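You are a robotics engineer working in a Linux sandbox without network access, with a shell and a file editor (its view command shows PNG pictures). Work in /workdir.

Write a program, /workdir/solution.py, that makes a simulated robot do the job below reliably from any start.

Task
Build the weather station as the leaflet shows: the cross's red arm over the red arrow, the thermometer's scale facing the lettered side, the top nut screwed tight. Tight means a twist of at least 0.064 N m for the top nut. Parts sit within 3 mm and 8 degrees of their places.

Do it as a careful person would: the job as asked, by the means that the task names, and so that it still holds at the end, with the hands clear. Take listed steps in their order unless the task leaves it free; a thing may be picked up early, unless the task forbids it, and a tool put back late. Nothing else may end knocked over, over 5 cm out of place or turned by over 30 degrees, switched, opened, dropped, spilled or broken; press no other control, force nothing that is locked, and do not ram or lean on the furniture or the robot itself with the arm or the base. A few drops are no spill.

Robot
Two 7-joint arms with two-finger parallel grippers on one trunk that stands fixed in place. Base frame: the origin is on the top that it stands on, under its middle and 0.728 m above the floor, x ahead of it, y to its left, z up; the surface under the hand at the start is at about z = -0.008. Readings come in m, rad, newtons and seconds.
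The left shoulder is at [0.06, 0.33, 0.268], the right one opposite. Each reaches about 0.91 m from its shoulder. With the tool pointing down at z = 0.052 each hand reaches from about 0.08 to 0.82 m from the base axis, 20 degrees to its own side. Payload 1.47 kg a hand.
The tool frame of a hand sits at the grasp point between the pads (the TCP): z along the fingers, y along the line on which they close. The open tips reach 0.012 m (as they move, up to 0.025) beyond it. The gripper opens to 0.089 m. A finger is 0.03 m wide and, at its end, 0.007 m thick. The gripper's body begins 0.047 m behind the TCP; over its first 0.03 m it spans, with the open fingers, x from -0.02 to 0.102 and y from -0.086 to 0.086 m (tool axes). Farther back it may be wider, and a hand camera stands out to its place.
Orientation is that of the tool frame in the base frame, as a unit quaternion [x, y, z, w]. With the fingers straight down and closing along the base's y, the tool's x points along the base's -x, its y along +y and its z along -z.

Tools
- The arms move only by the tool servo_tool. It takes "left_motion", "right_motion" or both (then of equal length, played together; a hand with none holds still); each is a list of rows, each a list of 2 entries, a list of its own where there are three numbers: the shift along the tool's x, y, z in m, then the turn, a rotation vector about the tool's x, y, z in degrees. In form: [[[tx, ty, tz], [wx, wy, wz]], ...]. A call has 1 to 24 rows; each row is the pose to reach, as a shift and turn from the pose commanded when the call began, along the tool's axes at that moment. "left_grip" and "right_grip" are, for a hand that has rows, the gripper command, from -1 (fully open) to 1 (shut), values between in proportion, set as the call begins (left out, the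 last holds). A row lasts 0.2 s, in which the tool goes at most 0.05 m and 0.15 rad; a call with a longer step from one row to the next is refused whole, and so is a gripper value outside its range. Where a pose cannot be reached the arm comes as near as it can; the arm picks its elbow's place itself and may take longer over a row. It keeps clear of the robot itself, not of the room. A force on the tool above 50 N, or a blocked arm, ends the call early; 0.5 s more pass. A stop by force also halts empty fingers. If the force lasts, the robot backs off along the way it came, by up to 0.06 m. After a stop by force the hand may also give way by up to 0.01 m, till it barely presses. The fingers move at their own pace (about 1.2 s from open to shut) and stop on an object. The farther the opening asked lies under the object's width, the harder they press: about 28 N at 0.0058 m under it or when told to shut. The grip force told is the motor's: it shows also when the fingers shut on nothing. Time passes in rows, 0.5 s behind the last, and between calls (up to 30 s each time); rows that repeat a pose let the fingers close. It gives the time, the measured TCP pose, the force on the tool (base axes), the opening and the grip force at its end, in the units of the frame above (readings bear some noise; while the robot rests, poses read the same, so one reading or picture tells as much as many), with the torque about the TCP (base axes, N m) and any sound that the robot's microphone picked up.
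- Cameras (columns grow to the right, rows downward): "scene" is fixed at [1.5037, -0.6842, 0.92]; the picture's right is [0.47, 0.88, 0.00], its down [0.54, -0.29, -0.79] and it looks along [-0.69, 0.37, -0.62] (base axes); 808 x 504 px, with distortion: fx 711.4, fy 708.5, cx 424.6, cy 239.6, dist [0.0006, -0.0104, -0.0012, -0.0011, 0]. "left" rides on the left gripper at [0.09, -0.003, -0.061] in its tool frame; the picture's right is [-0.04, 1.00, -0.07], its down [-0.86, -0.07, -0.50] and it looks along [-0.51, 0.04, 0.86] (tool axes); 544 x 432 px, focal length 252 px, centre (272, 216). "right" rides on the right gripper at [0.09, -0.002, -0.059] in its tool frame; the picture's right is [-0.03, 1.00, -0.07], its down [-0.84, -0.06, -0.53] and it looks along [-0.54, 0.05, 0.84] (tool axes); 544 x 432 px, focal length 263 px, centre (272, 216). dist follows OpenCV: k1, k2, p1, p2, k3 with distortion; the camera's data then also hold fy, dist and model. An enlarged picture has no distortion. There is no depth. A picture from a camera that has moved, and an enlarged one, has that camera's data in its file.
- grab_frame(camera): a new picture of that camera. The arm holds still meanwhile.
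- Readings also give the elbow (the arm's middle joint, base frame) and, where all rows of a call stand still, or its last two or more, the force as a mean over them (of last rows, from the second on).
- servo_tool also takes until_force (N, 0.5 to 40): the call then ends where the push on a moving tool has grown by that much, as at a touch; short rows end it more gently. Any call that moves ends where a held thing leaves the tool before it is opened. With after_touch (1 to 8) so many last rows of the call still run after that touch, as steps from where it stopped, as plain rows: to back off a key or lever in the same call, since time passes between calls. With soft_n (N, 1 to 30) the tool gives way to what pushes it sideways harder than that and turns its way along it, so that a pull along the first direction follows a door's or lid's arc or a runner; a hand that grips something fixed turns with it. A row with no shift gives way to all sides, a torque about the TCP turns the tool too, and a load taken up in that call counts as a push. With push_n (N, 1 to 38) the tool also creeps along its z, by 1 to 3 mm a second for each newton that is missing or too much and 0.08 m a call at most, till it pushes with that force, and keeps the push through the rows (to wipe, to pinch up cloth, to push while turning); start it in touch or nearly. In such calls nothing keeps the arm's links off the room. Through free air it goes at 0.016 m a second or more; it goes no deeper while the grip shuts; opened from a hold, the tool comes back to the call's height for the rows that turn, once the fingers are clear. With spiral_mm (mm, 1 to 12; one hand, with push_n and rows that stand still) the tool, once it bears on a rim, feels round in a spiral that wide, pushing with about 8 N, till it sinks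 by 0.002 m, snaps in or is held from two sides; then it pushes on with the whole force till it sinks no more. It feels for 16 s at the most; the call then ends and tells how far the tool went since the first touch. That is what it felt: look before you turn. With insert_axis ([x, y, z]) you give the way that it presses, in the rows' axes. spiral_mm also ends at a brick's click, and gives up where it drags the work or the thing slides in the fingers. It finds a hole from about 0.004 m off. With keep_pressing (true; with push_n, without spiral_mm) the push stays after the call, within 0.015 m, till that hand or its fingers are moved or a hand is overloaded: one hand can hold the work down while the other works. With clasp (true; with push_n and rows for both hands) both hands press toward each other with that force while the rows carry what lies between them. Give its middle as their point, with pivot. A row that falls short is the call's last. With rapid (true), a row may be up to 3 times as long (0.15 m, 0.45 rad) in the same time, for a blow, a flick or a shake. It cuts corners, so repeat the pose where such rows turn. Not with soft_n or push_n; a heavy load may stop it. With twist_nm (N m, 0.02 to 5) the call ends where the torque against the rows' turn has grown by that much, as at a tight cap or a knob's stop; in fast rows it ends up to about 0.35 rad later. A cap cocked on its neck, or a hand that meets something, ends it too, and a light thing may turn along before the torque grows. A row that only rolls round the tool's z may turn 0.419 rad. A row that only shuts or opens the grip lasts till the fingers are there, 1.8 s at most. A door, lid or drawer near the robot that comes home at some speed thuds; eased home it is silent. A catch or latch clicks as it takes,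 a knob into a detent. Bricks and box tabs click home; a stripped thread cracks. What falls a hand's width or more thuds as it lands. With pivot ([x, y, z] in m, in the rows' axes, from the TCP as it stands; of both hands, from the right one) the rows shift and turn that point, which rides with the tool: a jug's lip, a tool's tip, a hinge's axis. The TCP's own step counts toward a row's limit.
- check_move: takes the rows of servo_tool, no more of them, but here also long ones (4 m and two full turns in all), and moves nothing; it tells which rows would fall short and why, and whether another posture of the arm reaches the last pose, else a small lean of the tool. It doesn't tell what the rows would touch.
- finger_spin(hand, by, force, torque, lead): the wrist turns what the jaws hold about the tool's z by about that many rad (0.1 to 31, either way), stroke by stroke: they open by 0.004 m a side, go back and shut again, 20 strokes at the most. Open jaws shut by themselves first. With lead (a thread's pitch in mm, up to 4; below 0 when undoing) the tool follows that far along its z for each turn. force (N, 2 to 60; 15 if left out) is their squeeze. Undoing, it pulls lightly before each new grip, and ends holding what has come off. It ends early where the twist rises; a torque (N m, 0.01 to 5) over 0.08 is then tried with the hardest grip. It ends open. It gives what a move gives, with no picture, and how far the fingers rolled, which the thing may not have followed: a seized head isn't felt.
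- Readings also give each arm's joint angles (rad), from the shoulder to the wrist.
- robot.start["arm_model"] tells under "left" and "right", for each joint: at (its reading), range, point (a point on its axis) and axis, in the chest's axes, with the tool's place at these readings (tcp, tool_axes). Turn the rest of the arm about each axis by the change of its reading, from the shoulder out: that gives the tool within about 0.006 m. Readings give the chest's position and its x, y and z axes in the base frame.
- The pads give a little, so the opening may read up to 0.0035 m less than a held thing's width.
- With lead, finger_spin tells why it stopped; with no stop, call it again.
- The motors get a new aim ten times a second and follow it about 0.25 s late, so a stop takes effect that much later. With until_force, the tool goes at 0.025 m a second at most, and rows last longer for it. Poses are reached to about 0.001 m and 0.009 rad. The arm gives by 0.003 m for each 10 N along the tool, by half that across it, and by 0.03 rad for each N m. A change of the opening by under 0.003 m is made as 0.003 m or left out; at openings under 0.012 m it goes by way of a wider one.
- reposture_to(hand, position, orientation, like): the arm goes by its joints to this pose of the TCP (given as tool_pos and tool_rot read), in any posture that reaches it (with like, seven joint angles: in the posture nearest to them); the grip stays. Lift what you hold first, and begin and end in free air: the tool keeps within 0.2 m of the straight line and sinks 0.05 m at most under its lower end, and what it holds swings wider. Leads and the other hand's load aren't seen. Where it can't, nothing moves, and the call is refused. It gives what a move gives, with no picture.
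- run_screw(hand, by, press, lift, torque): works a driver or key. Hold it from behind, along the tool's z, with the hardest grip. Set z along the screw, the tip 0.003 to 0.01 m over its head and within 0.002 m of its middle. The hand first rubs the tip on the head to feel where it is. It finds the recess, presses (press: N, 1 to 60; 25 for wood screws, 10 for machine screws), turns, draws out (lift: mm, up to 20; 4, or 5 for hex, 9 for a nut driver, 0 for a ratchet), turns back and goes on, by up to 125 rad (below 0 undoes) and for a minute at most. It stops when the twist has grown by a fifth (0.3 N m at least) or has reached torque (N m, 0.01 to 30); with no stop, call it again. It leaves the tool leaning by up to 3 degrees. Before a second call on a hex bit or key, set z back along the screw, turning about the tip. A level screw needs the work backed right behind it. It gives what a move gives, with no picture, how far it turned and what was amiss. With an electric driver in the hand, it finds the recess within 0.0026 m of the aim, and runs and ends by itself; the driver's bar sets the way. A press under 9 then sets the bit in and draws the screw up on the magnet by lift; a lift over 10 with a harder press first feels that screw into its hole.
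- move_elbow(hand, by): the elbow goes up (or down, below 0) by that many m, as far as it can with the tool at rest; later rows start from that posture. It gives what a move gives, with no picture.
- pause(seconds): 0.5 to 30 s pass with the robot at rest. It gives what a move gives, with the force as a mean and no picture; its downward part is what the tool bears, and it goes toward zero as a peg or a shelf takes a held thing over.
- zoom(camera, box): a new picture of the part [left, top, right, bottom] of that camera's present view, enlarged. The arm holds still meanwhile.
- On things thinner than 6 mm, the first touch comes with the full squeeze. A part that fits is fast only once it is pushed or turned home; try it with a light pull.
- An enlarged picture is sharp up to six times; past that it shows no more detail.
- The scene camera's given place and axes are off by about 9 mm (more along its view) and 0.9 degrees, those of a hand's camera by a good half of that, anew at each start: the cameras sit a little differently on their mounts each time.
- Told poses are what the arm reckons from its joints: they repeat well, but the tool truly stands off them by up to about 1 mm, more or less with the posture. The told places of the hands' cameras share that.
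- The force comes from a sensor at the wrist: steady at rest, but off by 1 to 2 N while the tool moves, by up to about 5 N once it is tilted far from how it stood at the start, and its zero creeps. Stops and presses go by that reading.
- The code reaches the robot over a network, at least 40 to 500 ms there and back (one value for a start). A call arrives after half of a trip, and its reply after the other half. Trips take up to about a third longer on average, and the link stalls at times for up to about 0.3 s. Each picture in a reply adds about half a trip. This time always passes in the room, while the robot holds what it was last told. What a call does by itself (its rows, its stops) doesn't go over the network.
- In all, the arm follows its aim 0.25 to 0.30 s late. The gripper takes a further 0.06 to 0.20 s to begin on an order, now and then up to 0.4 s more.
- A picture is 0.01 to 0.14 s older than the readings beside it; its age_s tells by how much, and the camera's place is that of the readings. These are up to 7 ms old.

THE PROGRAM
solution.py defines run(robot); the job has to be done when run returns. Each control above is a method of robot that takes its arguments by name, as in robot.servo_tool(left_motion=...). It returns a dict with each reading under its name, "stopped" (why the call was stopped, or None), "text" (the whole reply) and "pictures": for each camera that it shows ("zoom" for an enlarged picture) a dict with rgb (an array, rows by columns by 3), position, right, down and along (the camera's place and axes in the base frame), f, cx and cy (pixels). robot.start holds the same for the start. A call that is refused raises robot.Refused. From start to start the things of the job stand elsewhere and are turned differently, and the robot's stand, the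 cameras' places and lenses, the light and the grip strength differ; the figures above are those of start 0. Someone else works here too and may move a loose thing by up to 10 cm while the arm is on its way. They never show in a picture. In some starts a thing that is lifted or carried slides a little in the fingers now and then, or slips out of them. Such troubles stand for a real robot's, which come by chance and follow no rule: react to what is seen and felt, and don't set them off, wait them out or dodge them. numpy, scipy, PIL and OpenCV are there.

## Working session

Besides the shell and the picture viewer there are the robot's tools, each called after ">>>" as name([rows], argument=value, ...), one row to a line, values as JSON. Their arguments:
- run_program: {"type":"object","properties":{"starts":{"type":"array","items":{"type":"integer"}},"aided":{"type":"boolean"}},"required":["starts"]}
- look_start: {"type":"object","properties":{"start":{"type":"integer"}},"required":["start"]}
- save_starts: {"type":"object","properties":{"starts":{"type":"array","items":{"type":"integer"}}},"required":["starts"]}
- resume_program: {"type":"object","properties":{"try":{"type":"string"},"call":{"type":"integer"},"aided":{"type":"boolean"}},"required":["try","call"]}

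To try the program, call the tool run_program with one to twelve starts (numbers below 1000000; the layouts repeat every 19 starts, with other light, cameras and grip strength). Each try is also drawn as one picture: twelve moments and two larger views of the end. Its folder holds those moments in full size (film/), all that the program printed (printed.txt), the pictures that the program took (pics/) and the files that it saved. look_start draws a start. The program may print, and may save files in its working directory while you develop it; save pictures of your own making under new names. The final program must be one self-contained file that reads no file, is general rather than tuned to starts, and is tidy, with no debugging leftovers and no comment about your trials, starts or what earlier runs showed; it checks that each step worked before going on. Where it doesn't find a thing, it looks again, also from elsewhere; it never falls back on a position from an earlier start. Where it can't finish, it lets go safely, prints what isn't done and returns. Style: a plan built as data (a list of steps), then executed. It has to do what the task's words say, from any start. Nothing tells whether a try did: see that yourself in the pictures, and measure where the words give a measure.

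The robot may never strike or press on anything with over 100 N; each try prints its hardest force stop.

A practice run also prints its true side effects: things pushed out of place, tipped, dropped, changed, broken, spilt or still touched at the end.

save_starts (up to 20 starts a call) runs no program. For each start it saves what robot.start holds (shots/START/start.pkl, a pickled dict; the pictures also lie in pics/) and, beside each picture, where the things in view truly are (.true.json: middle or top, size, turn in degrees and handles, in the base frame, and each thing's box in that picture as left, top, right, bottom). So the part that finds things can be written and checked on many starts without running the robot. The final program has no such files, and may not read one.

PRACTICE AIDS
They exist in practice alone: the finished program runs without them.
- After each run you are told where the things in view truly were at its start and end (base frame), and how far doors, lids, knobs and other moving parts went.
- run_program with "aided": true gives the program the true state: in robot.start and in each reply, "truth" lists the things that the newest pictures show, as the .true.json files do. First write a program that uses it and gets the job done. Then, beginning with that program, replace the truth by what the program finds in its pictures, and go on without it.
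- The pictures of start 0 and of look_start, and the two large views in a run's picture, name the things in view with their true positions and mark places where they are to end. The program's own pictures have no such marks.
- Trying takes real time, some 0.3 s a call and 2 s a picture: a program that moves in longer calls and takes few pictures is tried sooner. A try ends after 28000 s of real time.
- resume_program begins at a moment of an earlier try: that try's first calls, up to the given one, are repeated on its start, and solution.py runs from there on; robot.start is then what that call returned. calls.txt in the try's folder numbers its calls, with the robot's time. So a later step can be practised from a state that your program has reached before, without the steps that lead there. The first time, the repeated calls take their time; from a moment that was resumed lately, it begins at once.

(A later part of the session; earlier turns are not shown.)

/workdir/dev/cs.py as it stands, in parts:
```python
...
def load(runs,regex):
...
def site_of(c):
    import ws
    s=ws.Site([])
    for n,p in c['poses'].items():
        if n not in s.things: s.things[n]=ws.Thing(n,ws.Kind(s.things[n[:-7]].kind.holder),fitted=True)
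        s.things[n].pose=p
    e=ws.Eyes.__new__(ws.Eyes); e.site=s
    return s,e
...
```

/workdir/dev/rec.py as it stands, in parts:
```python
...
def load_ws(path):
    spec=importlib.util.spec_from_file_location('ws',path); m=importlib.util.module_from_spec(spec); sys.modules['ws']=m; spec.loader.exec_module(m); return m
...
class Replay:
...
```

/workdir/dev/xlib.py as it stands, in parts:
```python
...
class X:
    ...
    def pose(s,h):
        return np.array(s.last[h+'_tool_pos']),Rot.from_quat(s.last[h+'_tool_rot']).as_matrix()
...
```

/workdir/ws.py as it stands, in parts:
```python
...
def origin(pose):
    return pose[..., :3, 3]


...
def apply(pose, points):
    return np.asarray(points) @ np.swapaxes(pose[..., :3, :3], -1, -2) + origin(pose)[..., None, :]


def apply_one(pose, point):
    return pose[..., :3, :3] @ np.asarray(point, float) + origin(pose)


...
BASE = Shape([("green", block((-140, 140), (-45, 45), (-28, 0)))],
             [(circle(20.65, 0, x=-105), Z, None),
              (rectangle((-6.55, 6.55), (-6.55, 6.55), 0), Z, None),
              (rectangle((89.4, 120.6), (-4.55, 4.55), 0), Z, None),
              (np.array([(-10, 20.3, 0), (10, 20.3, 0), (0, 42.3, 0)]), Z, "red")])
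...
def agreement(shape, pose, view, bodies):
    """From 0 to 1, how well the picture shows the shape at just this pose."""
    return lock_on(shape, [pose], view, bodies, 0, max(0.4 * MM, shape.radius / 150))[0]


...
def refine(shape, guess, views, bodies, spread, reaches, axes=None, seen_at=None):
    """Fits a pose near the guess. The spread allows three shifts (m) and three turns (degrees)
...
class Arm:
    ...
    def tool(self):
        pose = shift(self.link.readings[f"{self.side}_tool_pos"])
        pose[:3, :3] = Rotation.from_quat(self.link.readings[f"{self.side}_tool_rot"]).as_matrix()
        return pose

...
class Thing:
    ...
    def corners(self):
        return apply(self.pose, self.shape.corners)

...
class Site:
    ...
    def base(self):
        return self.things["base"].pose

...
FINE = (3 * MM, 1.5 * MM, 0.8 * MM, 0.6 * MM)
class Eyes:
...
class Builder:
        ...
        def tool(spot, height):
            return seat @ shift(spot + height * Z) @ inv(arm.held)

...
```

```bash
cd /workdir && for r in 032_start99 032_start108 032_start409; do echo "## $r"; grep -n -B6 -A12 "does not seem" runs/$r/out.txt | cut -c1-170; done
```

```text
## 032_start99
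50-[ 120 t312 c32] base 0.85 (4.0 3.9 -0.0) (0.0 -0.0 -2.9) ERR(3.6 2.9 1.3) yaw-3 tilt0/0
51-[ 122 t312 c33] load lower spacer 0.90 (-0.2 0.0 0.2) (0.0 -0.0 0.0) ERR(-0.6 -0.8 2.4) yaw-0 tilt1/1 w 0.0175 19.6
52-[ 124 t317 c33] socket mast (-4.1 -4.5 0.1) (-0.4 -0.3 -0.7) ERR(-0.4 -1.1 1.8) yaw-2 tilt0/0
53-      touches (0.1 -0.3 -8.2) (-0.0 -0.3 -73.5)
54-[ 134 t347 c33] letgo lower spacer l0 t0 ERR(-0.3 -0.3 2.2) yaw-0 tilt0/0
55-[ 136 t350 c33] seated lower spacer 0.91 (-0.1 -0.3 -0.0) (-0.3 0.1 -0.0) ERR(-0.4 -0.4 1.8) yaw0 tilt0/0
56:Trouble: the lower spacer does not seem to sit in its place
57-[ 136 t350 c33] === step lower spacer
58-[ 138 t357 c33] swivel left [ 0.51  -0.545] [ 0.466 -0.527] (0.0 -0.2 0.1)
59-[ 144 t373 c37] identify lower spacer 0.85 (434.5 -20.8 97.1) (0.4 -0.0 -0.1) l1 ERR(-0.1 0.2 -0.0) yaw0 tilt1/0
60-[ 144 t373 c37] plan lower spacer ('right', 0, [39.52, 0.49, 0.12, -92.82, -0.24, -0.55], 0.036, 't0 c3')
61-[ 148 t387 c38] track lower spacer 0.85 (0.3 -0.2 0.7) (-0.4 0.2 0.0) ERR(0.2 -0.0 0.7) yaw-0 tilt0/0
62-[ 150 t391 c38] track lower spacer 0.83 (-0.4 0.2 -0.5) (0.1 0.4 0.0) ERR(-0.2 0.1 0.2) yaw-0 tilt0/0
63-[ 156 t403 c38] base 0.96 (-3.8 -4.2 -0.0) (-0.0 0.0 2.9) ERR(-0.2 -0.8 -0.4) yaw-1 tilt0/0
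64-[ 158 t403 c38] load lower spacer 0.94 (-1.2 -0.1 -0.3) (0.0 -0.0 -0.0) ERR(-0.6 0.1 -0.1) yaw0 tilt0/1 w 0.0179 18.9
65-[ 160 t407 c38] socket mast (0.1 -0.7 0.2) (-0.5 -0.4 -0.0) ERR(-0.2 -0.7 0.2) yaw1 tilt0/0
66-      touches (-0.1 0.6 -8.9) (-0.3 -0.2 -8.7) (1.4 0.1 -8.6) (0.5 -0.2 -8.6) (-0.9 -0.2 -8.8) (0.1 0.6 -8.4) (0.3 -0.3 -8.5) (-1.1 0.7 -73.8)
67-[ 188 t468 c38] letgo lower spacer l0 t0 ERR(-0.3 0.6 0.4) yaw0 tilt0/0
68-[ 190 t471 c38] seated lower spacer 0.97 (-0.1 0.5 -0.0) (0.0 0.2 0.0) ERR(-0.3 -0.2 0.2) yaw-0 tilt0/0
## 032_start108
119-[ 274 t713 c46] base 0.72 (-2.4 0.4 0.0) (0.0 0.0 -1.3) ERR(-2.9 0.8 -0.8) yaw-1 tilt0/0
120-[ 276 t713 c47] load funnel 0.64 (-1.1 0.2 -0.1) (-0.0 -0.2 -0.0) ERR(-1.8 0.0 -2.2) yaw0 tilt0/0 w 0.0543 26.5
121-[ 278 t716 c47] socket tube (5.1 -0.1 0.2) (0.1 -0.1 -0.0) ERR(-1.2 0.1 -1.3) yaw0 tilt0/0
122-      touches (-0.7 -0.2 -10.5)
123-[ 283 t728 c47] letgo funnel l0 t0 ERR(-1.8 0.1 -1.8) yaw-0 tilt0/0
124-[ 285 t730 c47] seated funnel 0.87 (0.2 -0.0 -0.0) (-0.1 -0.6 0.0) ERR(-1.1 0.1 -1.4) yaw-0 tilt1/0
125:Trouble: the funnel does not seem to sit in its place
126-[ 286 t733 c47] === step funnel
127-[ 289 t741 c47] swivel left [ 0.354 -0.482] [ 0.463 -0.529] (0.0 -0.1 0.0)
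128-[ 295 t754 c56] identify funnel 0.96 (517.8 -116.7 96.9) (-0.2 0.0 0.2) l1 ERR(-0.4 -0.7 -0.9) yaw-0 tilt1/0
129-[ 295 t754 c57] plan funnel ('right', 0, [25.04, 0.5, 0.12, 56.17, -0.88, 0.49], 0.073, 't0 c3')
130-[ 298 t767 c57] track funnel 0.90 (-0.6 0.1 -2.9) (4.0 0.4 0.0) ERR(-0.9 -1.6 -3.8) yaw-0 tilt3/0
131-[ 300 t770 c57] track funnel 0.88 (0.4 0.0 1.3) (-0.7 -0.7 0.0) ERR(-0.7 -1.4 -2.6) yaw0 tilt2/0
132-[ 306 t779 c57] base 0.92 (1.7 -0.4 -0.0) (0.0 0.0 1.4) ERR(-0.5 -0.5 -0.5) yaw0 tilt0/0
133-[ 308 t779 c58] load funnel 0.91 (-1.6 -0.4 -1.3) (-0.0 -2.2 0.0) ERR(-0.6 -2.3 -0.1) yaw0 tilt2/2 w 0.0543 21.2
134-[ 310 t782 c58] socket tube (0.2 0.0 0.9) (0.2 -0.2 -0.0) ERR(-0.9 -1.0 -0.3) yaw0 tilt0/0
135-      touches (0.7 -0.1 -1.0) (-0.4 0.2 -10.9)
136-[ 318 t798 c58] letgo funnel l0 t2 ERR(-1.2 -2.4 -1.2) yaw-0 tilt0/0
137-[ 320 t800 c58] seated funnel 0.97 (0.1 1.0 -0.0) (0.8 -0.0 -0.0) ERR(-0.8 -1.3 -0.4) yaw-0 tilt1/0
## 032_start409
156-[ 377 t924 c73] base 0.71 (-0.1 -3.2 0.0) (0.0 0.0 0.1) ERR(0.1 -2.9 -0.5) yaw-0 tilt0/0
157-[ 379 t924 c74] load thermometer 0.94 (-1.5 0.0 0.2) (-0.0 -0.1 0.0) ERR(0.5 -1.5 -1.2) yaw-0 tilt0/1 w 0.0081 27.5
158-[ 381 t926 c74] socket base (-0.4 3.0 0.0) (-0.0 -0.0 -0.1) ERR(-0.4 0.1 -0.5) yaw-0 tilt0/0
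159-      touches (-1.2 -0.1 -18.6)
160-[ 386 t938 c74] letgo thermometer l0 t0 ERR(0.0 -0.5 -1.1) yaw-0 tilt0/0
161-[ 388 t940 c74] seated thermometer 0.96 (-1.3 1.2 0.0) (0.9 0.5 0.5) ERR(-1.1 1.1 -0.5) yaw0 tilt1/0
162:Trouble: the thermometer does not seem to sit in its place
163-[ 389 t943 c74] === step thermometer
164-[ 398 t966 c88] identify thermometer 0.93 (554.9 -212.9 54.5) (1.4 -0.0 0.1) l1 ERR(0.3 1.0 -0.5) yaw-0 tilt1/0
165-[ 399 t966 c88] scale scene scale ERR(0.3 1.0 -0.5) yaw-0 tilt1/0
166-The thermometer is in its place.
167-[ 402 t990 c88] swivel right [-0.103 -0.239] [ 0.461 -0.531] (-0.1 -0.3 -0.2)
168-The weather station is built.
```

```bash
cd /workdir && for r in 032_start102 032_start406; do echo "## $r"; grep -n -B5 -A10 "no clear way" runs/$r/out.txt | cut -c1-170; done; cat dev/rec.py | head -120
```

```text
## 032_start102
72-[ 154 t327 c35] === step upper spacer
73-[ 154 t327 c36] plan upper spacer ('left', 0, [-31.43, 0.61, 0.04, 32.4, -5.37, 8.46], 0.036, 't10 c7')
74-[ 156 t335 c36] swivel right [ 0.56  -0.569] [ 0.501 -0.546] (0.2 0.1 0.1)
75-[ 160 t342 c37] track upper spacer 0.96 (-0.6 -3.3 0.2) (0.0 0.0 -0.0) ERR(-0.5 0.1 -0.4) yaw-0 tilt0/0
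76-[ 162 t346 c37] track upper spacer 0.96 (0.4 0.1 0.5) (0.0 0.0 -0.0) ERR(-0.1 0.2 0.1) yaw-0 tilt0/0
77:Trouble: there is no clear way for the left arm
78-[ 167 t357 c37] === step upper spacer
79-[ 169 t359 c38] base 0.96 (0.0 0.0 0.0) (0.0 0.0 0.0) ERR(-0.9 0.7 -0.6) yaw1 tilt0/0
80-[ 171 t359 c38] load upper spacer 0.95 (-0.4 -0.5 0.1) (-0.0 -0.2 0.0) ERR(-0.4 0.3 0.6) yaw0 tilt0/1 w 0.0168 19.6
81-[ 173 t361 c38] socket mast (0.5 -0.4 0.2) (0.1 -0.0 0.8) ERR(0.6 -0.2 -0.1) yaw2 tilt0/0
82-      touches (0.3 -0.8 -41.8)
83-[ 179 t379 c38] letgo upper spacer l1 t9 ERR(-0.5 0.0 0.1) yaw-0 tilt1/0
84-[ 181 t381 c38] seated upper spacer 0.93 (0.1 -0.4 -0.0) (0.5 0.5 0.0) ERR(-0.5 0.4 -0.1) yaw-0 tilt0/0
85-The upper spacer is in its place.
86-[ 181 t381 c38] === step rotor
87-[ 181 t381 c39] plan rotor ('left', 0, [4.19, 0.56, 0.04, -6.27, 0.01, -0.0], 0.042, 't0 c4')
## 032_start406
69-[ 197 t443 c43] === step upper spacer
70-[ 197 t443 c45] plan upper spacer ('left', 0, [-31.8, 0.61, 0.04, 30.4, -5.07, 8.65], 0.036, 't10 c8')
71-[ 199 t452 c45] swivel right [ 0.546 -0.565] [ 0.506 -0.552] (0.4 0.1 -0.1)
72-[ 203 t460 c45] track upper spacer 0.96 (-0.2 0.0 0.2) (0.0 0.0 -0.0) ERR(-0.5 -0.1 -0.7) yaw-0 tilt0/0
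73-[ 205 t464 c45] track upper spacer 0.96 (0.5 0.1 0.7) (-0.0 0.0 0.0) ERR(-0.0 -0.1 0.0) yaw-0 tilt0/0
74:Trouble: there is no clear way for the left arm
75-[ 210 t477 c46] === step upper spacer
76-[ 212 t479 c46] base 0.92 (-2.0 0.1 0.0) (-0.0 -0.0 0.9) ERR(-2.6 0.7 -0.8) yaw1 tilt0/0
77-[ 214 t479 c47] load upper spacer 0.96 (0.3 0.1 0.3) (-0.0 -0.1 0.0) ERR(-0.2 0.2 -0.1) yaw0 tilt1/1 w 0.0172 16.7
78-[ 216 t483 c47] socket mast (-1.7 0.1 1.2) (-0.2 0.3 0.4) ERR(-2.8 0.6 -0.5) yaw-2 tilt1/0
79-      touches (-0.2 -0.0 -7.9) (1.2 -0.2 -41.2)
80-[ 225 t506 c47] letgo upper spacer l1 t11 ERR(0.2 0.3 0.2) yaw-0 tilt1/0
81-[ 227 t509 c47] seated upper spacer 0.93 (0.7 0.1 0.0) (0.3 -0.6 -0.0) ERR(-0.4 0.6 -0.5) yaw-0 tilt1/0
82-The upper spacer is in its place.
83-[ 227 t509 c47] === step rotor
84-[ 227 t509 c47] plan rotor ('left', 0, [3.59, 0.56, 0.04, -6.29, 0.02, 0.0], 0.042, 't0 c5')
"""dev wrapper: logs and records a run of ws.py"""
import sys,io,os,time,pickle,traceback,contextlib,importlib.util,shutil,copy
import numpy as np, cv2
from numpy.linalg import inv,norm
TN={'mast':'mast','cross':'direction cross','vane':'wind vane','rotor':'wind cup rotor','tube':'rain tube','funnel':'rain funnel','thermometer':'thermometer','nut':'top nut','lower spacer':'spacer','upper spacer':'spacer','leaflet':'leaflet','base':'weather station base'}
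def load_ws(path):
    spec=importlib.util.spec_from_file_location('ws',path); m=importlib.util.module_from_spec(spec); sys.modules['ws']=m; spec.loader.exec_module(m); return m
def pack(r):
    r=dict(r); r['pictures']={k:{**p,'rgb':cv2.imencode('.png',p['rgb'],[cv2.IMWRITE_PNG_COMPRESSION,1])[1]} for k,p in r.get('pictures',{}).items()}; return r
def unpack(r):
    r=dict(r); r['pictures']={k:{**p,'rgb':cv2.imdecode(p['rgb'],1)} for k,p in r.get('pictures',{}).items()}; return r
class Tap:
    def __init__(s,robot):
        s.robot=robot; s.start=robot.start; s.Refused=robot.Refused; s.n=0
        s.buf=[('start',{},pack(robot.start))]; s.k=0
    def flush(s):
        pickle.dump(s.buf,open(f'rec_{s.k:03d}.pkl','wb')); s.k+=1; s.buf=[]
    def __getattr__(s,name):
        def f(**kw):
            s.n+=1
            try: r=getattr(s.robot,name)(**kw)
            except s.Refused as e:
                s.buf.append((name,kw,str(e))); raise
            s.buf.append((name,kw,pack(r)))
            if len(s.buf)>=80: s.flush()
            return r
        return f
class End(BaseException): pass
def records(d):
    import glob
    return [x for f in sorted(glob.glob(d+'/rec_*.pkl')) for x in pickle.load(open(f,'rb'))]
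class Replay:
    class Refused(Exception): pass
    def __init__(s,d,stop=None):
        s.R=records(d); s.start=unpack(s.R[0][2]); s.n=0; s.stop=stop or len(s.R)-1
    def __getattr__(s,name):
        def f(**kw):
            if s.n>=s.stop: raise End()
            s.n+=1; nm,k,r=s.R[s.n]
            if nm!=name: print('DIVERGED',s.n,nm,name); raise End()
            if isinstance(r,str): raise s.Refused(r)
            return unpack(r)
        return f
def instrument(ws,robot,cases=None):
    S=dict(b=None,t0=time.process_time(),truth={})
    def P(*a):
        if S.get('offs'): print('      touches',*S.pop('offs'))
        print(f'[{robot.n:4d} t{S["b"].link.readings["time"]:.0f} c{time.process_time()-S["t0"]:.0f}]',*a,flush=True)
    def mm(v): return '('+' '.join(f'{x*1e3:.1f}' for x in v)+')'
    def dg(T): return '('+' '.join(f'{x:.1f}' for x in np.degrees(ws.rotvec_of(T)))+')'
    def err(thing,pose):
        c=ws.apply_one(pose,thing.shape.middle); T=[t for t in S['b'].link.readings.get('truth',[]) if t['name']==TN.get(thing.name)]
        if not T: return ''
        t=min(T,key=lambda t:norm(c-t['centre'])); tc=np.array(t['centre'])
        if thing.name=='rotor': tc=tc-.013*ws.turn(ws.Z,t['yaw'])[:3,0]; c=ws.apply_one(pose,(0,0,.014))
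        return f'ERR{mm(c-tc)} yaw{ws.wrap(ws.heading(pose[:3,0])-t["yaw"],thing.kind.period or .01):.0f} tilt{ws.lean(pose):.0f}/{t["tilt"]}'
    def hook(cls,name,after,before=None):
        if not hasattr(cls,name): return
        o=getattr(cls,name)
        def f(self,*a,**k):
            if before: before(self,*a,**k)
            r=o(self,*a,**k)
            if after: after(r,self,*a,**k)
            return r
        setattr(cls,name,f)
    def call(r,self,control,**k):
        if (r.get('stopped') and not(S.get('seat') is not None and any(a.load for a in S['b'].arms) and 'as much as was asked' in r['stopped'])) or control=='finger_spin' or 'sound' in r.get('text',''):
            h='left' if 'left_motion' in k or k.get('hand')=='left' else 'right'
            P('  ',control,{a:b for a,b in k.items() if a in('until_force','push_n')},(r['stopped'] or '').split(';')[0].split('): ')[-1].replace('the force on the tool changed by as much as was asked','touch')[:70],r.get(h+'_tool_pos'),r.get(h+'_ft_force'),[l[-70:] for l in r['text'].split('\n') if 'since the first' in l or 'rolled' in l or 'sound' in l or 'heard' in l])
    hook(ws.Link,'call',call)
    hook(ws.Builder,'__init__',lambda r,self,*a:S.update(b=self))
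    hook(ws.Site,'search',lambda r,self,th,v,*a,**k:P('search',th.name,v.camera.name,[f'{s:.2f} {mm(ws.origin(p))} l{ws.lean(p):.0f}' for s,p in r[:3]]))
    hook(ws.Eyes,'calibrate',lambda r,self,v,*a:P('calib',v[0].camera.name,mm(ws.origin(v[0].camera.correction)),dg(v[0].camera.correction),v[0].camera.grey,mm(ws.origin(r)),err(self.site.things['base'],r)))
    hook(ws.Eyes,'track',lambda r,self,th,g,v,*a,**k:P('track',th.name,f'{r[0]:.2f}',mm(ws.origin(r[1])-ws.origin(g)),dg(r[1]@inv(g)),err(th,r[1])))
    hook(ws.Eyes,'track_load',lambda r,self,arm,*a:P('load',arm.load.name,f'{r[0]:.2f}',mm(ws.origin(r[1])-ws.origin(arm.held)),dg(r[1]@inv(arm.held)),err(arm.load,arm.tool@r[1]),'w',arm.opening,self.link.readings[arm.side+'_gripper_force']))
    hook(ws.Eyes,'track_socket',lambda r,self,th,*a:P('socket',th.name,mm(ws.origin(r)-ws.origin(th.pose)),dg(r@inv(th.pose)),err(th,r)))
    hook(ws.Eyes,'track_seated',lambda r,self,th,seat,*a:P('seated',th.name,f'{r[0]:.2f}',mm(ws.origin(r[1])-ws.origin(seat)),dg(r[1]@inv(seat)),err(th,r[1])))
    hook(ws.Arm,'swivel_to',lambda r,a,s:S['q'][2]!=s and P('swivel',a.side,S['q'][[0,2]],a.joints[[0,2]],mm(ws.origin(a.tool)-S['p'])),lambda a,s:S.update(q=a.joints,p=ws.origin(a.tool)))
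    hook(ws.Eyes,'read_scale',lambda r,self,th,v:P('scale',v.camera.name,r,err(th,th.pose)))
    hook(ws.Eyes,'identify',lambda r,self,th,p,v:P('identify',th.name,f'{r[0]:.2f}',mm(p),mm(ws.apply_one(r[1],th.shape.middle)-p),f'l{ws.lean(r[1]):.0f}',err(th,r[1])))
    hook(ws.Eyes,'track_base',lambda r,self,v:P('base',f'{r:.2f}',mm(ws.origin(self.site.base-S['base'])),dg(self.site.base@inv(S['base'])),err(self.site.things['base'],self.site.base)),lambda self,v:S.update(base=self.site.base))
    hook(ws.Builder,'let_go',lambda r,self,a:P('letgo',r.name,f'l{ws.lean(r.pose):.0f} t{ws.tilt(a.tool):.0f}',err(r,r.pose)))
    hook(ws.Site,'plan_transfer',lambda r,self,th,*a,**k:th in self.things.values() and P('plan',th.name,r and (r.arm.side,th.kind.grips.index(r.grip),r.arm.to_polar(th.pose@r.grasp).round(2).tolist(),round(r.opening,3),f't{ws.tilt(r.grasp):.0f} c{r.cost:.0f}')))
    hook(ws.Site,'plan_drag',lambda r,self,a,th:P('drag',th.name,a.side,mm(th.middle),r and (round(ws.tilt(r[0])),r[1],mm(r[2]))))
    hook(ws.Builder,'aim',lambda r,self,arm,step:S.update(seat=r[0],way=step.way),lambda *a:S.update(seat=None))
    def sv(r,arm,poses,*a,**k):
        if arm.load and S.get('seat') is not None:
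            o=inv(S['seat'])@arm.tool@arm.held; d=ws.origin(o); dt=ws.turn(ws.Z,-ws.heading((inv(S['seat'])@arm.tool)[:3,0]))[:3,:3]@d
            if d[2]-S['way']<.02 and norm(d[:2])<.01 and (r or S.get('all')): S.setdefault('offs',[]).append(mm([*dt[:2],d[2]-S['way']])+('' if r else 'f' if k else 't'))
    hook(ws.Arm,'servo',sv)
    def snap(self,step):
        P('=== step',step.part)
        if isinstance(robot,Tap):
            st=dict(things={n:dict(t.__dict__,kind=None) for n,t in self.things.items()},cams={c.name:(c.correction,c.grey) for c in [self.eyes.scene]+[a.camera for a in self.arms]},
              arms={a.side:(a.board,a.load and a.load.name,a.held,a.load and a.load.kind.grips.index(a.grip)) for a in self.arms},readings={k:v for k,v in self.link.readings.items() if k!='pictures'},start=pack(S['start']))
            pickle.dump(st,open(f'state_{robot.n+S.get("n0",0):04d}.pkl','wb'))
    hook(ws.Builder,'carry_out',None,snap)
    S['P']=P; S['hook']=hook
    return S
def restore(ws,S,robot,path):
    st=pickle.load(open(path,'rb')); now=robot.start; robot.start=S['start']=unpack(st['start']); S['n0']=int(path[-8:-4])
    b=ws.Builder(robot); b.link.readings.update(st['readings'])
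    for n,d in st['things'].items():
        if n not in b.things: b.site.note(b.things[n[:-7]],d['pose'])
    for n,d in st['things'].items(): b.things[n].__dict__.update({k:v for k,v in d.items() if k!='kind'})
    for c in [b.eyes.scene]+[a.camera for a in b.arms]: c.correction,c.grey=st['cams'][c.name]
    for a in b.arms: a.board,l,a.held,g=st['arms'][a.side]; a.load=l and b.things[l]; a.grip=l and a.load.kind.grips[g]
    b.survey=lambda:None
    ws.PLAN[:]=[s for s in ws.PLAN if not b.things[s.part].fitted]
    return b
def run(robot,state=None,patch=None):
    shutil.copy('/workdir/ws.py','ws_used.py'); ws=load_ws('ws_used.py'); tap=Tap(robot)
    with open('out.txt','w') as f, contextlib.redirect_stdout(f):
        S=instrument(ws,tap); S['start']=robot.start
        if patch: patch(ws,S)
        try:
            if state: restore(ws,S,tap,state).build()
            else: ws.run(tap)
        except End: pass
        except Exception: traceback.print_exc(file=f)
```

```bash
cd /workdir && cat dev/so.py | head -50; cat dev/py; sed -n 1,300p src/30_vision.py | grep -n "^def \|^class \|    def " 
```

```text
"""so.py RUNS REGEX: load + socket trackers on cases; residual against where the part finally went in"""
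import cs,sys,types,time,re; from ws import *; import ws
R={}
for c in cs.load(sys.argv[1],'socket|load'):
    if c['kind']=='load': L=c; continue
    if 'end' not in c or not re.search(sys.argv[2],c['load']): continue
    s,e=cs.site_of(c); th=s.things[c['name']]; th.pose=c['guess']; ld=s.things[c['load']]
    arm=types.SimpleNamespace(load=ld,held=L['held'],mount=c['mount'],grip=ld.kind.grips[0],offers=1)
    step=[p for p in PLAN if p.part==c['load']][0]; t0=time.time(); arm.held=e.track_load(arm,L['views'])[1]
    new=e.track_socket(th,c['views'],arm); pt=np.array([*step.seat[:2],max(step.ledges) if step.slides and step.part!='cross' or step.screwed else min(step.ledges)])*MM
    d=[(apply_one(p,pt)-origin(c['end']@h))@turn(Z,heading(c['end'][:3,0]))[:3,:2]*1e3 for p,h in ((c['pose'],c['held']),(new,arm.held))]; r=[norm(x) for x in d]
    R.setdefault(c['load'].split()[-1],[]).append([*r,*d[1]])
    if abs(r[0]-r[1])>.8 or r[1]>2: print(c['label'],c['load'],np.round(d,1).tolist())
for k,v in R.items(): print(k,len(v),np.sqrt(np.mean(np.square(v),0))[:2].round(2),'mean',np.mean(v,0)[2:].round(2))
#!/bin/bash
cd /workdir/dev; PYTHONPATH=/workdir/dev:$PYTHONPATH exec python "$@"
13:def ramp(values, low, high):
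17:def ranked(items):
23:class Camera:
31:class View:
41:    def of(cls, picture, camera, limbs=()):
49:    def eye(self):
53:    def size(self):
56:    def project(self, points):
60:    def lands(self, pixels, height, up=Z):
66:    def grain(self, point):
70:    def holds(self, pixels, border=1):
73:    def shows(self, points, bodies, border=1):
81:    def patch(self, points, border, grain):
93:    def tone(self):
97:    def hsv(self):
101:    def likeness(self, colour):
118:    def contours(self):
133:def outline(shape, pose, view, bodies):
145:def visible_skin(shape, pose, view, bodies):
153:def score_maps(shape, guesses, view, bodies, span, grain):
162:    def mean(layer, pixels, weights):
182:def joint_scores(shape, guesses, views, bodies, offsets, grain):
193:def slide(shape, guesses, view, bodies, span, grain, up=Z):
205:def lock_on(shape, guesses, view, bodies, span, grain, up=Z):
209:def agreement(shape, pose, view, bodies):
214:def match_edges(shape, pose, view, bodies, reach):
240:def fit(shape, views, place, count, bodies, reaches, trust=15, poses=None):
251:        def misses(trial):
268:def refine(shape, guess, views, bodies, spread, reaches, axes=None, seen_at=None):
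275:    def place(x, _=None):
281:def blobs(view, colour, radius, height, centre, extent):
```

```bash
cd /workdir && sed -n 120,294p src/30_vision.py
```

```text
        tone = cv2.GaussianBlur(self.tone, (0, 0), 0.6)
        du, dv = (cv2.Sobel(tone, -1, i, 1 - i, scale=1 / 8) for i in (1, 0))
        duu, duv, dvv = (cv2.Sobel(tone[..., 0], -1, i, 2 - i, scale=1 / 4) for i in (2, 1, 0))
        angles = np.arange(DIRECTIONS) * np.pi / DIRECTIONS
        turns = np.column_stack([np.cos(angles), np.sin(angles)]).astype(np.float32)
        edges = np.array([norm(c * du + s * dv, axis=-1) for c, s in turns])
        lines = np.array([c * c * duu + 2 * c * s * duv + s * s * dvv for c, s in turns])
        maps = [ramp(layers - 1.5 * abs(np.roll(layers, DIRECTIONS // 2, 0)), 0.005, full)
                for layers, full in ((edges, 0.06), (lines, 0.04))]
        return np.array([cv2.GaussianBlur(0.7 * cv2.dilate(layer, np.ones((3, 3))) + 0.3 * layer, (0, 0), 0.6)
                         for layer in np.concatenate(maps)])


def outline(shape, pose, view, bodies):
    """The shape's visible edge points: their indices, their pixels and the edges' normals there."""
    sight = unit(apply_one(inv(pose), origin(view.eye)) - shape.edge)
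    left, right = (shape.left * sight).sum(1), (shape.right * sight).sum(1)
    facing = np.where(shape.kind == CURVE, left * right < 0, np.maximum(left, right) > 0.1)
    index = np.flatnonzero(facing & (abs((shape.along * sight).sum(1)) < 0.96))
    index = index[view.shows(apply(pose, shape.edge[index]), bodies if shape.clear else [(shape, pose), *bodies])]
    pixels = view.project(apply(pose, shape.edge[index]))
    along = unit(view.project(apply(pose, shape.edge[index] + shape.along[index] * 1e-4)) - pixels)
    return index, pixels, along[:, ::-1] * (1, -1)


def visible_skin(shape, pose, view, bodies):
    """The indices of the shape's visible surface points, and how squarely each is seen."""
    facing = (shape.normal * unit(apply_one(inv(pose), origin(view.eye)) - shape.skin)).sum(1)
    index = np.flatnonzero(facing > 0.15)
    index = index[view.shows(apply(pose, shape.skin[index]), [(shape, pose), *bodies])]
    return index, facing[index]


def score_maps(shape, guesses, view, bodies, span, grain):
    """A patch of the view, and for each guessed pose how well it fits there when shifted by up to the span."""
    patch = view.patch(apply(np.array(guesses), shape.corners).reshape(-1, 3), span + 6 * grain, grain)
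    steps = round(span / patch.grain(apply_one(guesses[0], shape.middle)))
    colours = sorted(set(shape.colour) - {""})
    layers = np.concatenate([patch.contours] + [patch.likeness(colour)[None] for colour in colours])
    windows = np.lib.stride_tricks.sliding_window_view(
        np.pad(layers, ((0, 0), (steps, steps), (steps, steps))), (2 * steps + 1,) * 2, (1, 2))

    def mean(layer, pixels, weights):
        u, v = np.round(pixels).astype(int).T
        return np.tensordot(weights / (weights.sum() + 3), windows[layer, v, u], 1)

    maps = []
    for pose in guesses:
        index, pixels, normals = outline(shape, pose, patch, bodies)
        direction = np.round(heading(normals) * DIRECTIONS / 180).astype(int) % DIRECTIONS
        rarity = np.sqrt(len(index) / DIRECTIONS / np.bincount(direction)[direction])
        score = mean(direction + DIRECTIONS * (shape.kind[index] == LINE), pixels, rarity)
        if colours:
            index, facing = visible_skin(shape, pose, patch, bodies)
            pixels = patch.project(apply(pose, shape.skin[index]))
            shares = [np.minimum(mean(2 * DIRECTIONS + i, pixels[own], facing[own]) / MATT_SHARE, 1)
                      for i, colour in enumerate(colours) if facing[own := shape.colour[index] == colour].sum() > 3]
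            score = np.sqrt(score * np.mean(shares or [0], axis=0))
        maps.append(score)
    return patch, np.array(maps)


def joint_scores(shape, guesses, views, bodies, offsets, grain):
    """How well each guessed pose fits all the views together when it is moved by each of the offsets."""
    middle, scores = apply_one(guesses[0], shape.middle), []
    for view in views:
        patch, maps = score_maps(shape, guesses, view, bodies, 1.3 * abs(offsets).max(), grain)
        pixels = patch.project(middle + offsets) - patch.project(middle) + maps.shape[1] // 2
        u, v = np.clip(np.round(pixels), 0, maps.shape[1] - 1).astype(int).T
        scores.append(maps[:, v, u])
    return np.mean(scores, axis=0)


def slide(shape, guesses, view, bodies, span, grain, up=Z):
    """Slides each guessed pose over the picture by up to the span, at its height. Gives its best (score, pose)."""
    patch, maps = score_maps(shape, guesses, view, bodies, span, grain)
    found = []
    for pose, score in zip(guesses, maps):
        offset = np.flip(np.unravel_index(score.argmax(), score.shape)) - len(score) // 2
        middle = apply_one(pose, shape.middle)
        moved = patch.lands(patch.project(middle) + offset, middle @ up, up)
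        found.append((float(score.max()), shift(moved - middle) @ pose))
    return found


def lock_on(shape, guesses, view, bodies, span, grain, up=Z):
    return ranked(slide(shape, guesses, view, bodies, span, grain, up))[0]


def agreement(shape, pose, view, bodies):
    """From 0 to 1, how well the picture shows the shape at just this pose."""
    return lock_on(shape, [pose], view, bodies, 0, max(0.4 * MM, shape.radius / 150))[0]


def match_edges(shape, pose, view, bodies, reach):
    """Looks across each visible edge, up to the reach, for its counterpart in the picture."""
    patch = view.patch(apply(pose, shape.corners), 3 * reach, reach / 5)
    grain = patch.grain(apply_one(pose, shape.middle))
    index, pixels, normals = outline(shape, pose, patch, bodies)
    if len(index) < 6:
        return None
    steps = max(round(2 * reach / grain), 3)
    offsets = np.arange(-steps - 5, steps + 6) / 2
    across = pixels[:, None] + normals[:, None] * offsets[:, None]
    profile = 0
    for side in (-1, 0, 1):
        spots = (across + side * normals[:, None, ::-1] * (1, -1)).astype(np.float32)
        profile = profile + cv2.remap(patch.tone, spots, None, cv2.INTER_LINEAR, borderMode=cv2.BORDER_REPLICATE) / 3
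    edge = norm(gaussian_filter1d(profile, 1.6, axis=1, order=1), axis=2)
    line = 2 * gaussian_filter1d(profile[..., 0], 2.2, axis=1, order=2)
    response = np.where((shape.kind[index] == LINE)[:, None], line, edge)
    before, here, after = response[:, 4:-6], response[:, 5:-5], response[:, 6:-4]
    peaks = np.where((here > before) & (here >= after) & (here > 0), here, 0)
    best = (np.sqrt(peaks) * np.exp(-0.8 * (offsets[5:-5] / offsets[-6]) ** 2)).argmax(1)
    before, here, after, peak = (a[np.arange(len(index)), best] for a in (before, here, after, peaks))
    offset = offsets[5 + best] + np.clip(0.25 * (before - after) / np.minimum(before - 2 * here + after, -1e-9), -1, 1)
    weight = ramp(peak, 0.003, 0.02) * patch.holds(pixels, steps / 2 + 2)
    return patch, shape.edge[index], pixels + normals * offset[:, None], normals * grain, weight


def fit(shape, views, place, count, bodies, reaches, trust=15, poses=None):
    """Finds the numbers x, each of unit spread, for which place(x, view) lays the shape on its edges.
    A view weighs as much as `trust` edge points. The poses tell where each view shows the shape."""
    x = np.zeros(count)
    poses = [place(x, view) for view in views] if poses is None else poses
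    for reach in reaches:
        matches = [(view, match) for view, pose in zip(views, poses)
                   if (match := match_edges(shape, pose, view, bodies, reach))]
        if not matches:
            break

        def misses(trial):
            return np.concatenate([((patch.project(apply(place(trial, view), points)) - pixels) * normals).sum(1)
                                   for view, (patch, points, pixels, normals, _) in matches])

        noise = np.concatenate([np.maximum(0.12 * MM, 0.5 * norm(match[3], axis=1)) for _, match in matches])
        weights = np.concatenate([match[4] * min(1, trust / len(match[4])) for _, match in matches]) / noise ** 2
        miss = misses(x)
        slopes = np.column_stack([(misses(x + 1e-3 * step) - miss) / 1e-3 for step in np.eye(count)])
        step = np.zeros(count)
        for scale in (3, 0.6, 0.4, 0.25, 0.15, 0.15):
            robust = weights / (1 + ((miss + slopes @ step) / np.maximum(scale * reach, noise)) ** 2)
            step = -np.linalg.solve(slopes.T * robust @ slopes + np.eye(count), slopes.T * robust @ miss + x)
        x = x + step
        poses = [place(x, view) for view in views]
    return x


def refine(shape, guess, views, bodies, spread, reaches, axes=None, seen_at=None):
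    """Fits a pose near the guess. The spread allows three shifts (m) and three turns (degrees)
    along and about the given axes, else those of the base frame through the shape's middle."""
    axes = shift(apply_one(guess, shape.middle)) if axes is None else axes
    spread = np.append(spread[:3], np.radians(spread[3:]))
    within = inv(axes) @ guess

    def place(x, _=None):
        return axes @ nudge(x * spread) @ within

    return place(fit(shape, views, place, 6, bodies, reaches, poses=seen_at))


def blobs(view, colour, radius, height, centre, extent):
    """Points at this height, within the extent of the centre, that show a spot of the colour; best first."""
    pitch = max(2 * MM, radius / 6)
    line = np.arange(-extent, extent, pitch)
    grid = np.dstack([*np.meshgrid(line + centre[0], line + centre[1]), np.full((len(line),) * 2, height)])
    grain = view.grain(np.append(centre[:2], height))
    patch = view.patch(grid[::4, ::4].reshape(-1, 3), 0.02, 0.6 * MM if colour == "striped" else max(grain, MM))
    likeness = cv2.blur(patch.likeness(colour), (3, 3))
    plan = cv2.remap(likeness, patch.project(grid).astype(np.float32), None, cv2.INTER_LINEAR)
    spots = cv2.GaussianBlur(plan, (0, 0), 0.6 * radius / pitch) - 0.6 * cv2.GaussianBlur(plan, (0, 0), 2 * radius / pitch)
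    peaks = (spots == maximum_filter(spots, round(2 * radius / pitch))) & (spots > 0.03)
    return grid[peaks][np.argsort(-spots[peaks])]
```

```bash
cd /workdir && cat dev/cs.py; ls dev/*.pkl /tmp/*.pkl 2>/dev/null | head; ls runs | tr '\n' ' '; df -h /workdir | tail -1
```

```text
"""case store: python cs.py RUN... extracts tracker cases into runs/RUN/cases_*.pkl ; load(runs, regex) gives them for the current ws.py"""
import sys,re,glob,pickle,os; sys.path.insert(0,'/workdir/dev'); sys.path.insert(0,'/workdir')
import numpy as np,cv2
def extract(run):
    import rp
    ws,C,b=rp.cases(run); out=[]; memo={}
    for c in C:
        if c['kind'] in('search','calib'): continue
        vs=[]
        for v in c['views']:
            if id(v.rgb) not in memo: memo[id(v.rgb)]=cv2.imencode('.png',v.rgb,[cv2.IMWRITE_PNG_COMPRESSION,1])[1]
            vs.append(dict(png=memo[id(v.rgb)],cam=(v.camera.name,v.camera.correction,v.camera.grey),told=v.told,focal=v.focal,centre=v.centre,
               limbs=[(s.balls if hasattr(s,'balls') else round(2*abs(s.corners[0,1]),3),p) for s,p in v.limbs]))
        out.append({**{k:v for k,v in c.items() if k not in('shape','bodies')},'views':vs})
    for f in glob.glob(f'/workdir/runs/{run}/cases_*.pkl'): os.remove(f)
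    for i in range(0,len(out),60): pickle.dump(out[i:i+60],open(f'/workdir/runs/{run}/cases_{i:03d}.pkl','wb'))
def load(runs,regex):
    import ws
    K={**ws.FIXTURES,**ws.PARTS}; SH={n:k.shape for n,k in K.items()}; SH.update({n+' holder':k.holder for n,k in K.items() if k.holder})
    for f in sorted(g for r in runs.split(',') for g in glob.glob(f'/workdir/runs/{r}/cases_*.pkl')):
        for c in pickle.load(open(f,'rb')):
            if re.search(regex,c['tag']):
                c['views']=[ws.View(cv2.imdecode(v['png'],1),ws.Camera(v['cam'][0],None,*v['cam'][1:]),v['told'],v['focal'],v['centre'],[(ws.gripper_shape(s) if np.ndim(s)==0 else ws.Balls(s),p) for s,p in v['limbs']]) for v in c['views']]
                c['shape']=SH[c['name']]; c['bodies']=[(SH[n],p) for n,p in c['poses'].items() if p is not None and n not in('board',c['name'])] if c['kind']!='load' else []
                c['label']=c['run'].replace('_start','s')+' '+c['tag']
                yield c
def site_of(c):
    import ws
    s=ws.Site([])
    for n,p in c['poses'].items():
        if n not in s.things: s.things[n]=ws.Thing(n,ws.Kind(s.things[n[:-7]].kind.holder),fitted=True)
        s.things[n].pose=p
    e=ws.Eyes.__new__(ws.Eyes); e.site=s
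    return s,e
if __name__=='__main__':
    for r in sys.argv[1:]:
        for d in sorted(glob.glob('/workdir/runs/'+r)): extract(os.path.basename(d))
dev/col.pkl
dev/none_cro0_9.pkl
dev/none_low0_2.pkl
dev/none_low0_7.pkl
dev/none_low0_9.pkl
dev/none_low90_0.pkl
dev/none_low90_1.pkl
dev/none_low90_3.pkl
dev/none_low90_5.pkl
dev/none_low90_6.pkl
002_start15 003_start15 005_start16 006_start16 007_start16 008_start16 009_start16 010_start0 010_start1 010_start2 010_start3 010_start4 010_start5 010_start6 010_start7 010_start8 010_start9 011_start16 012_start16 012_start3 012_start4 013_start0 013_start16 013_start3 013_start4 014_start0 014_start1 014_start16 014_start3 015_start0 015_start1 015_start16 015_start3 016_start1 016_start12 016_start16 016_start9 017_start16 017_start9 018_start0 018_start12 018_start4 018_start9 019_start10 019_start14 019_start18 019_start4 020_start100 020_start101 020_start102 020_start103 020_start106 020_start108 020_start110 020_start112 020_start113 020_start97 020_start98 020_start99 021_start100 022_start101 022_start110 022_start112 022_start97 023_start2 023_start3 024_start3 024_start5 025_start200 025_start201 025_start208 025_start209 025_start213 025_start218 027_start2 027_start5 028_start399 028_start400 028_start402 029_start399 029_start402 030_start13 030_start5 031_start13 031_start5 032_start102 032_start106 032_start108 032_start403 032_start405 032_start406 032_start409 032_start99 /dev/vda        252G   11G   71G  14% /
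```

```bash
cd /workdir && cat > dev/tb_get.py <<'E'
import rec,sys,pickle,io,contextlib,numpy as np,cv2
for run in sys.argv[1:]:
    d='/workdir/runs/'+run; ws=rec.load_ws(d+'/ws_used.py'); rp=rec.Replay(d); out=[]
    o=ws.Eyes.track_base
    def f(self,v):
        T=[t for t in self.link.readings.get('truth',[]) if t['name']=='weather station base']
        arm=[a for a in self.site.arms if a.load][0]
        c=dict(tag=f'{rp.n} base',run=run,kind='base',name='base',poses={n:None if t.pose is None else t.pose.copy() for n,t in self.site.things.items()},truth=T,load=arm.load.name,loadpose=arm.tool@arm.held,
          views=[dict(png=cv2.imencode('.png',v.rgb)[1],cam=(v.camera.name,v.camera.correction,v.camera.grey),told=v.told,focal=v.focal,centre=v.centre,limbs=[(s.balls if hasattr(s,'balls') else round(2*abs(s.corners[0,1]),3),p) for s,p in v.limbs])])
        r=o(self,v); c['score']=r; c['after']=self.site.base.copy(); out.append(c); return r
    ws.Eyes.track_base=f
    try:
        with contextlib.redirect_stdout(io.StringIO()): ws.run(rp)
    except rec.End: pass
    pickle.dump(out,open(d+'/cases_900.pkl','wb')); print(run,len(out),rp.n,len(rp.R))
E
(dev/py tb_get.py 032_start99 032_start108 032_start102 032_start106 031_start5 > /tmp/a.txt 2>&1 &
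dev/py tb_get.py 032_start403 032_start405 032_start406 032_start409 031_start13 > /tmp/b.txt 2>&1; wait); cat /tmp/a.txt /tmp/b.txt
```

```text
Still running in the background as job /tmp/bash_jobs.1000/1ce2079d2e10 (pid 10559).
```

```bash
cd /workdir && cat /tmp/a.txt /tmp/b.txt; cat > dev/tb.py <<'E'
import cs,sys; from ws import *; import ws
from dataclasses import replace
for c in cs.load('03*',r'^\d+ base$'):
    s,e=cs.site_of(c); v=c['views'][0]; base=s.base; ld=s.things[c['load']]
    bodies=s.bodies(s.things['base'])
    def mv(p): return norm(apply(p-base,BASE.corners),axis=1).max()*1e3
    stay=refine(BASE,base,[v],bodies,(0.005,0.005,0,0,0,2),FINE[:3])
    a0=agreement(BASE,base,v,bodies); a1=agreement(BASE,stay,v,bodies)
    t=c['truth']; er=(apply_one(base,BASE.middle)-t[0]['centre'])*1e3 if t else np.zeros(3)
    if mv(c['after'])>0 or mv(stay)>1.5 or c['score']<.85: print(c['label'],c['load'],f"old {c['score']:.2f} {mv(c['after']):.1f} | belief {a0:.2f} stay {a1:.2f} {mv(stay):.1f}",er.round(1), 'loadpose off',round(norm(origin(ld.pose-c['loadpose']))*1e3))
E
OMP_NUM_THREADS=1 OPENBLAS_NUM_THREADS=1 dev/py tb.py
```

```text
032_start99 11 424 425
032_start108 11 353 354
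032_start102 10 320 321
032_start106 10 589 590
031_start5 4 171 782
032_start403 10 395 396
032_start405 10 373 374
032_start406 10 399 400
032_start409 10 402 403
031_start13 3 131 1457
031s5 114 base cross old 0.97 0.0 | belief 0.94 stay 0.97 1.6 [-1.  -0.1  0.1] loadpose off 0
032s102 254 base tube old 0.93 5.0 | belief 0.80 stay 0.82 1.2 [ 0.1  1.7 -0.6] loadpose off 0
032s102 306 base thermometer old 0.95 3.3 | belief 0.69 stay 0.95 3.3 [-1.5  1.  -0.6] loadpose off 0
032s106 513 base tube old 0.64 0.0 | belief 0.88 stay 0.64 1.6 [-0.2 -1.1 -1.8] loadpose off 0
032s108 274 base funnel old 0.72 5.8 | belief 0.77 stay 0.72 0.5 [-0.5  0.4 -0.8] loadpose off 0
032s108 306 base funnel old 0.92 5.4 | belief 0.68 stay 0.92 5.5 [-2.3 -0.  -0.5] loadpose off 0
032s403 96 base cross old 0.82 0.0 | belief 0.81 stay 0.82 0.8 [ 0.4 -0.2 -0.9] loadpose off 0
032s403 311 base tube old 0.96 0.0 | belief 0.93 stay 0.96 1.5 [ 0.4 -0.2 -0.9] loadpose off 0
032s405 303 base tube old 0.94 0.0 | belief 0.95 stay 0.94 1.5 [ 0.1 -0.6 -0.3] loadpose off 0
032s405 328 base funnel old 0.72 0.0 | belief 0.71 stay 0.72 1.7 [ 0.1 -0.6 -0.3] loadpose off 0
032s406 212 base upper spacer old 0.92 4.4 | belief 0.97 stay 0.97 0.4 [-0.6  0.5 -0.8] loadpose off 0
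032s406 238 base rotor old 0.93 4.1 | belief 0.83 stay 0.93 4.1 [-2.6  0.7 -0.8] loadpose off 0
032s409 377 base thermometer old 0.71 3.3 | belief 0.88 stay 0.89 0.8 [ 0.2  0.3 -0.5] loadpose off 0
032s99 120 base lower spacer old 0.85 13.0 | belief 0.94 stay 0.95 0.5 [-0.3 -1.   1.3] loadpose off 0
032s99 156 base lower spacer old 0.96 13.0 | belief 0.76 stay 0.82 2.9 [ 3.6  3.4 -0.4] loadpose off 0
```

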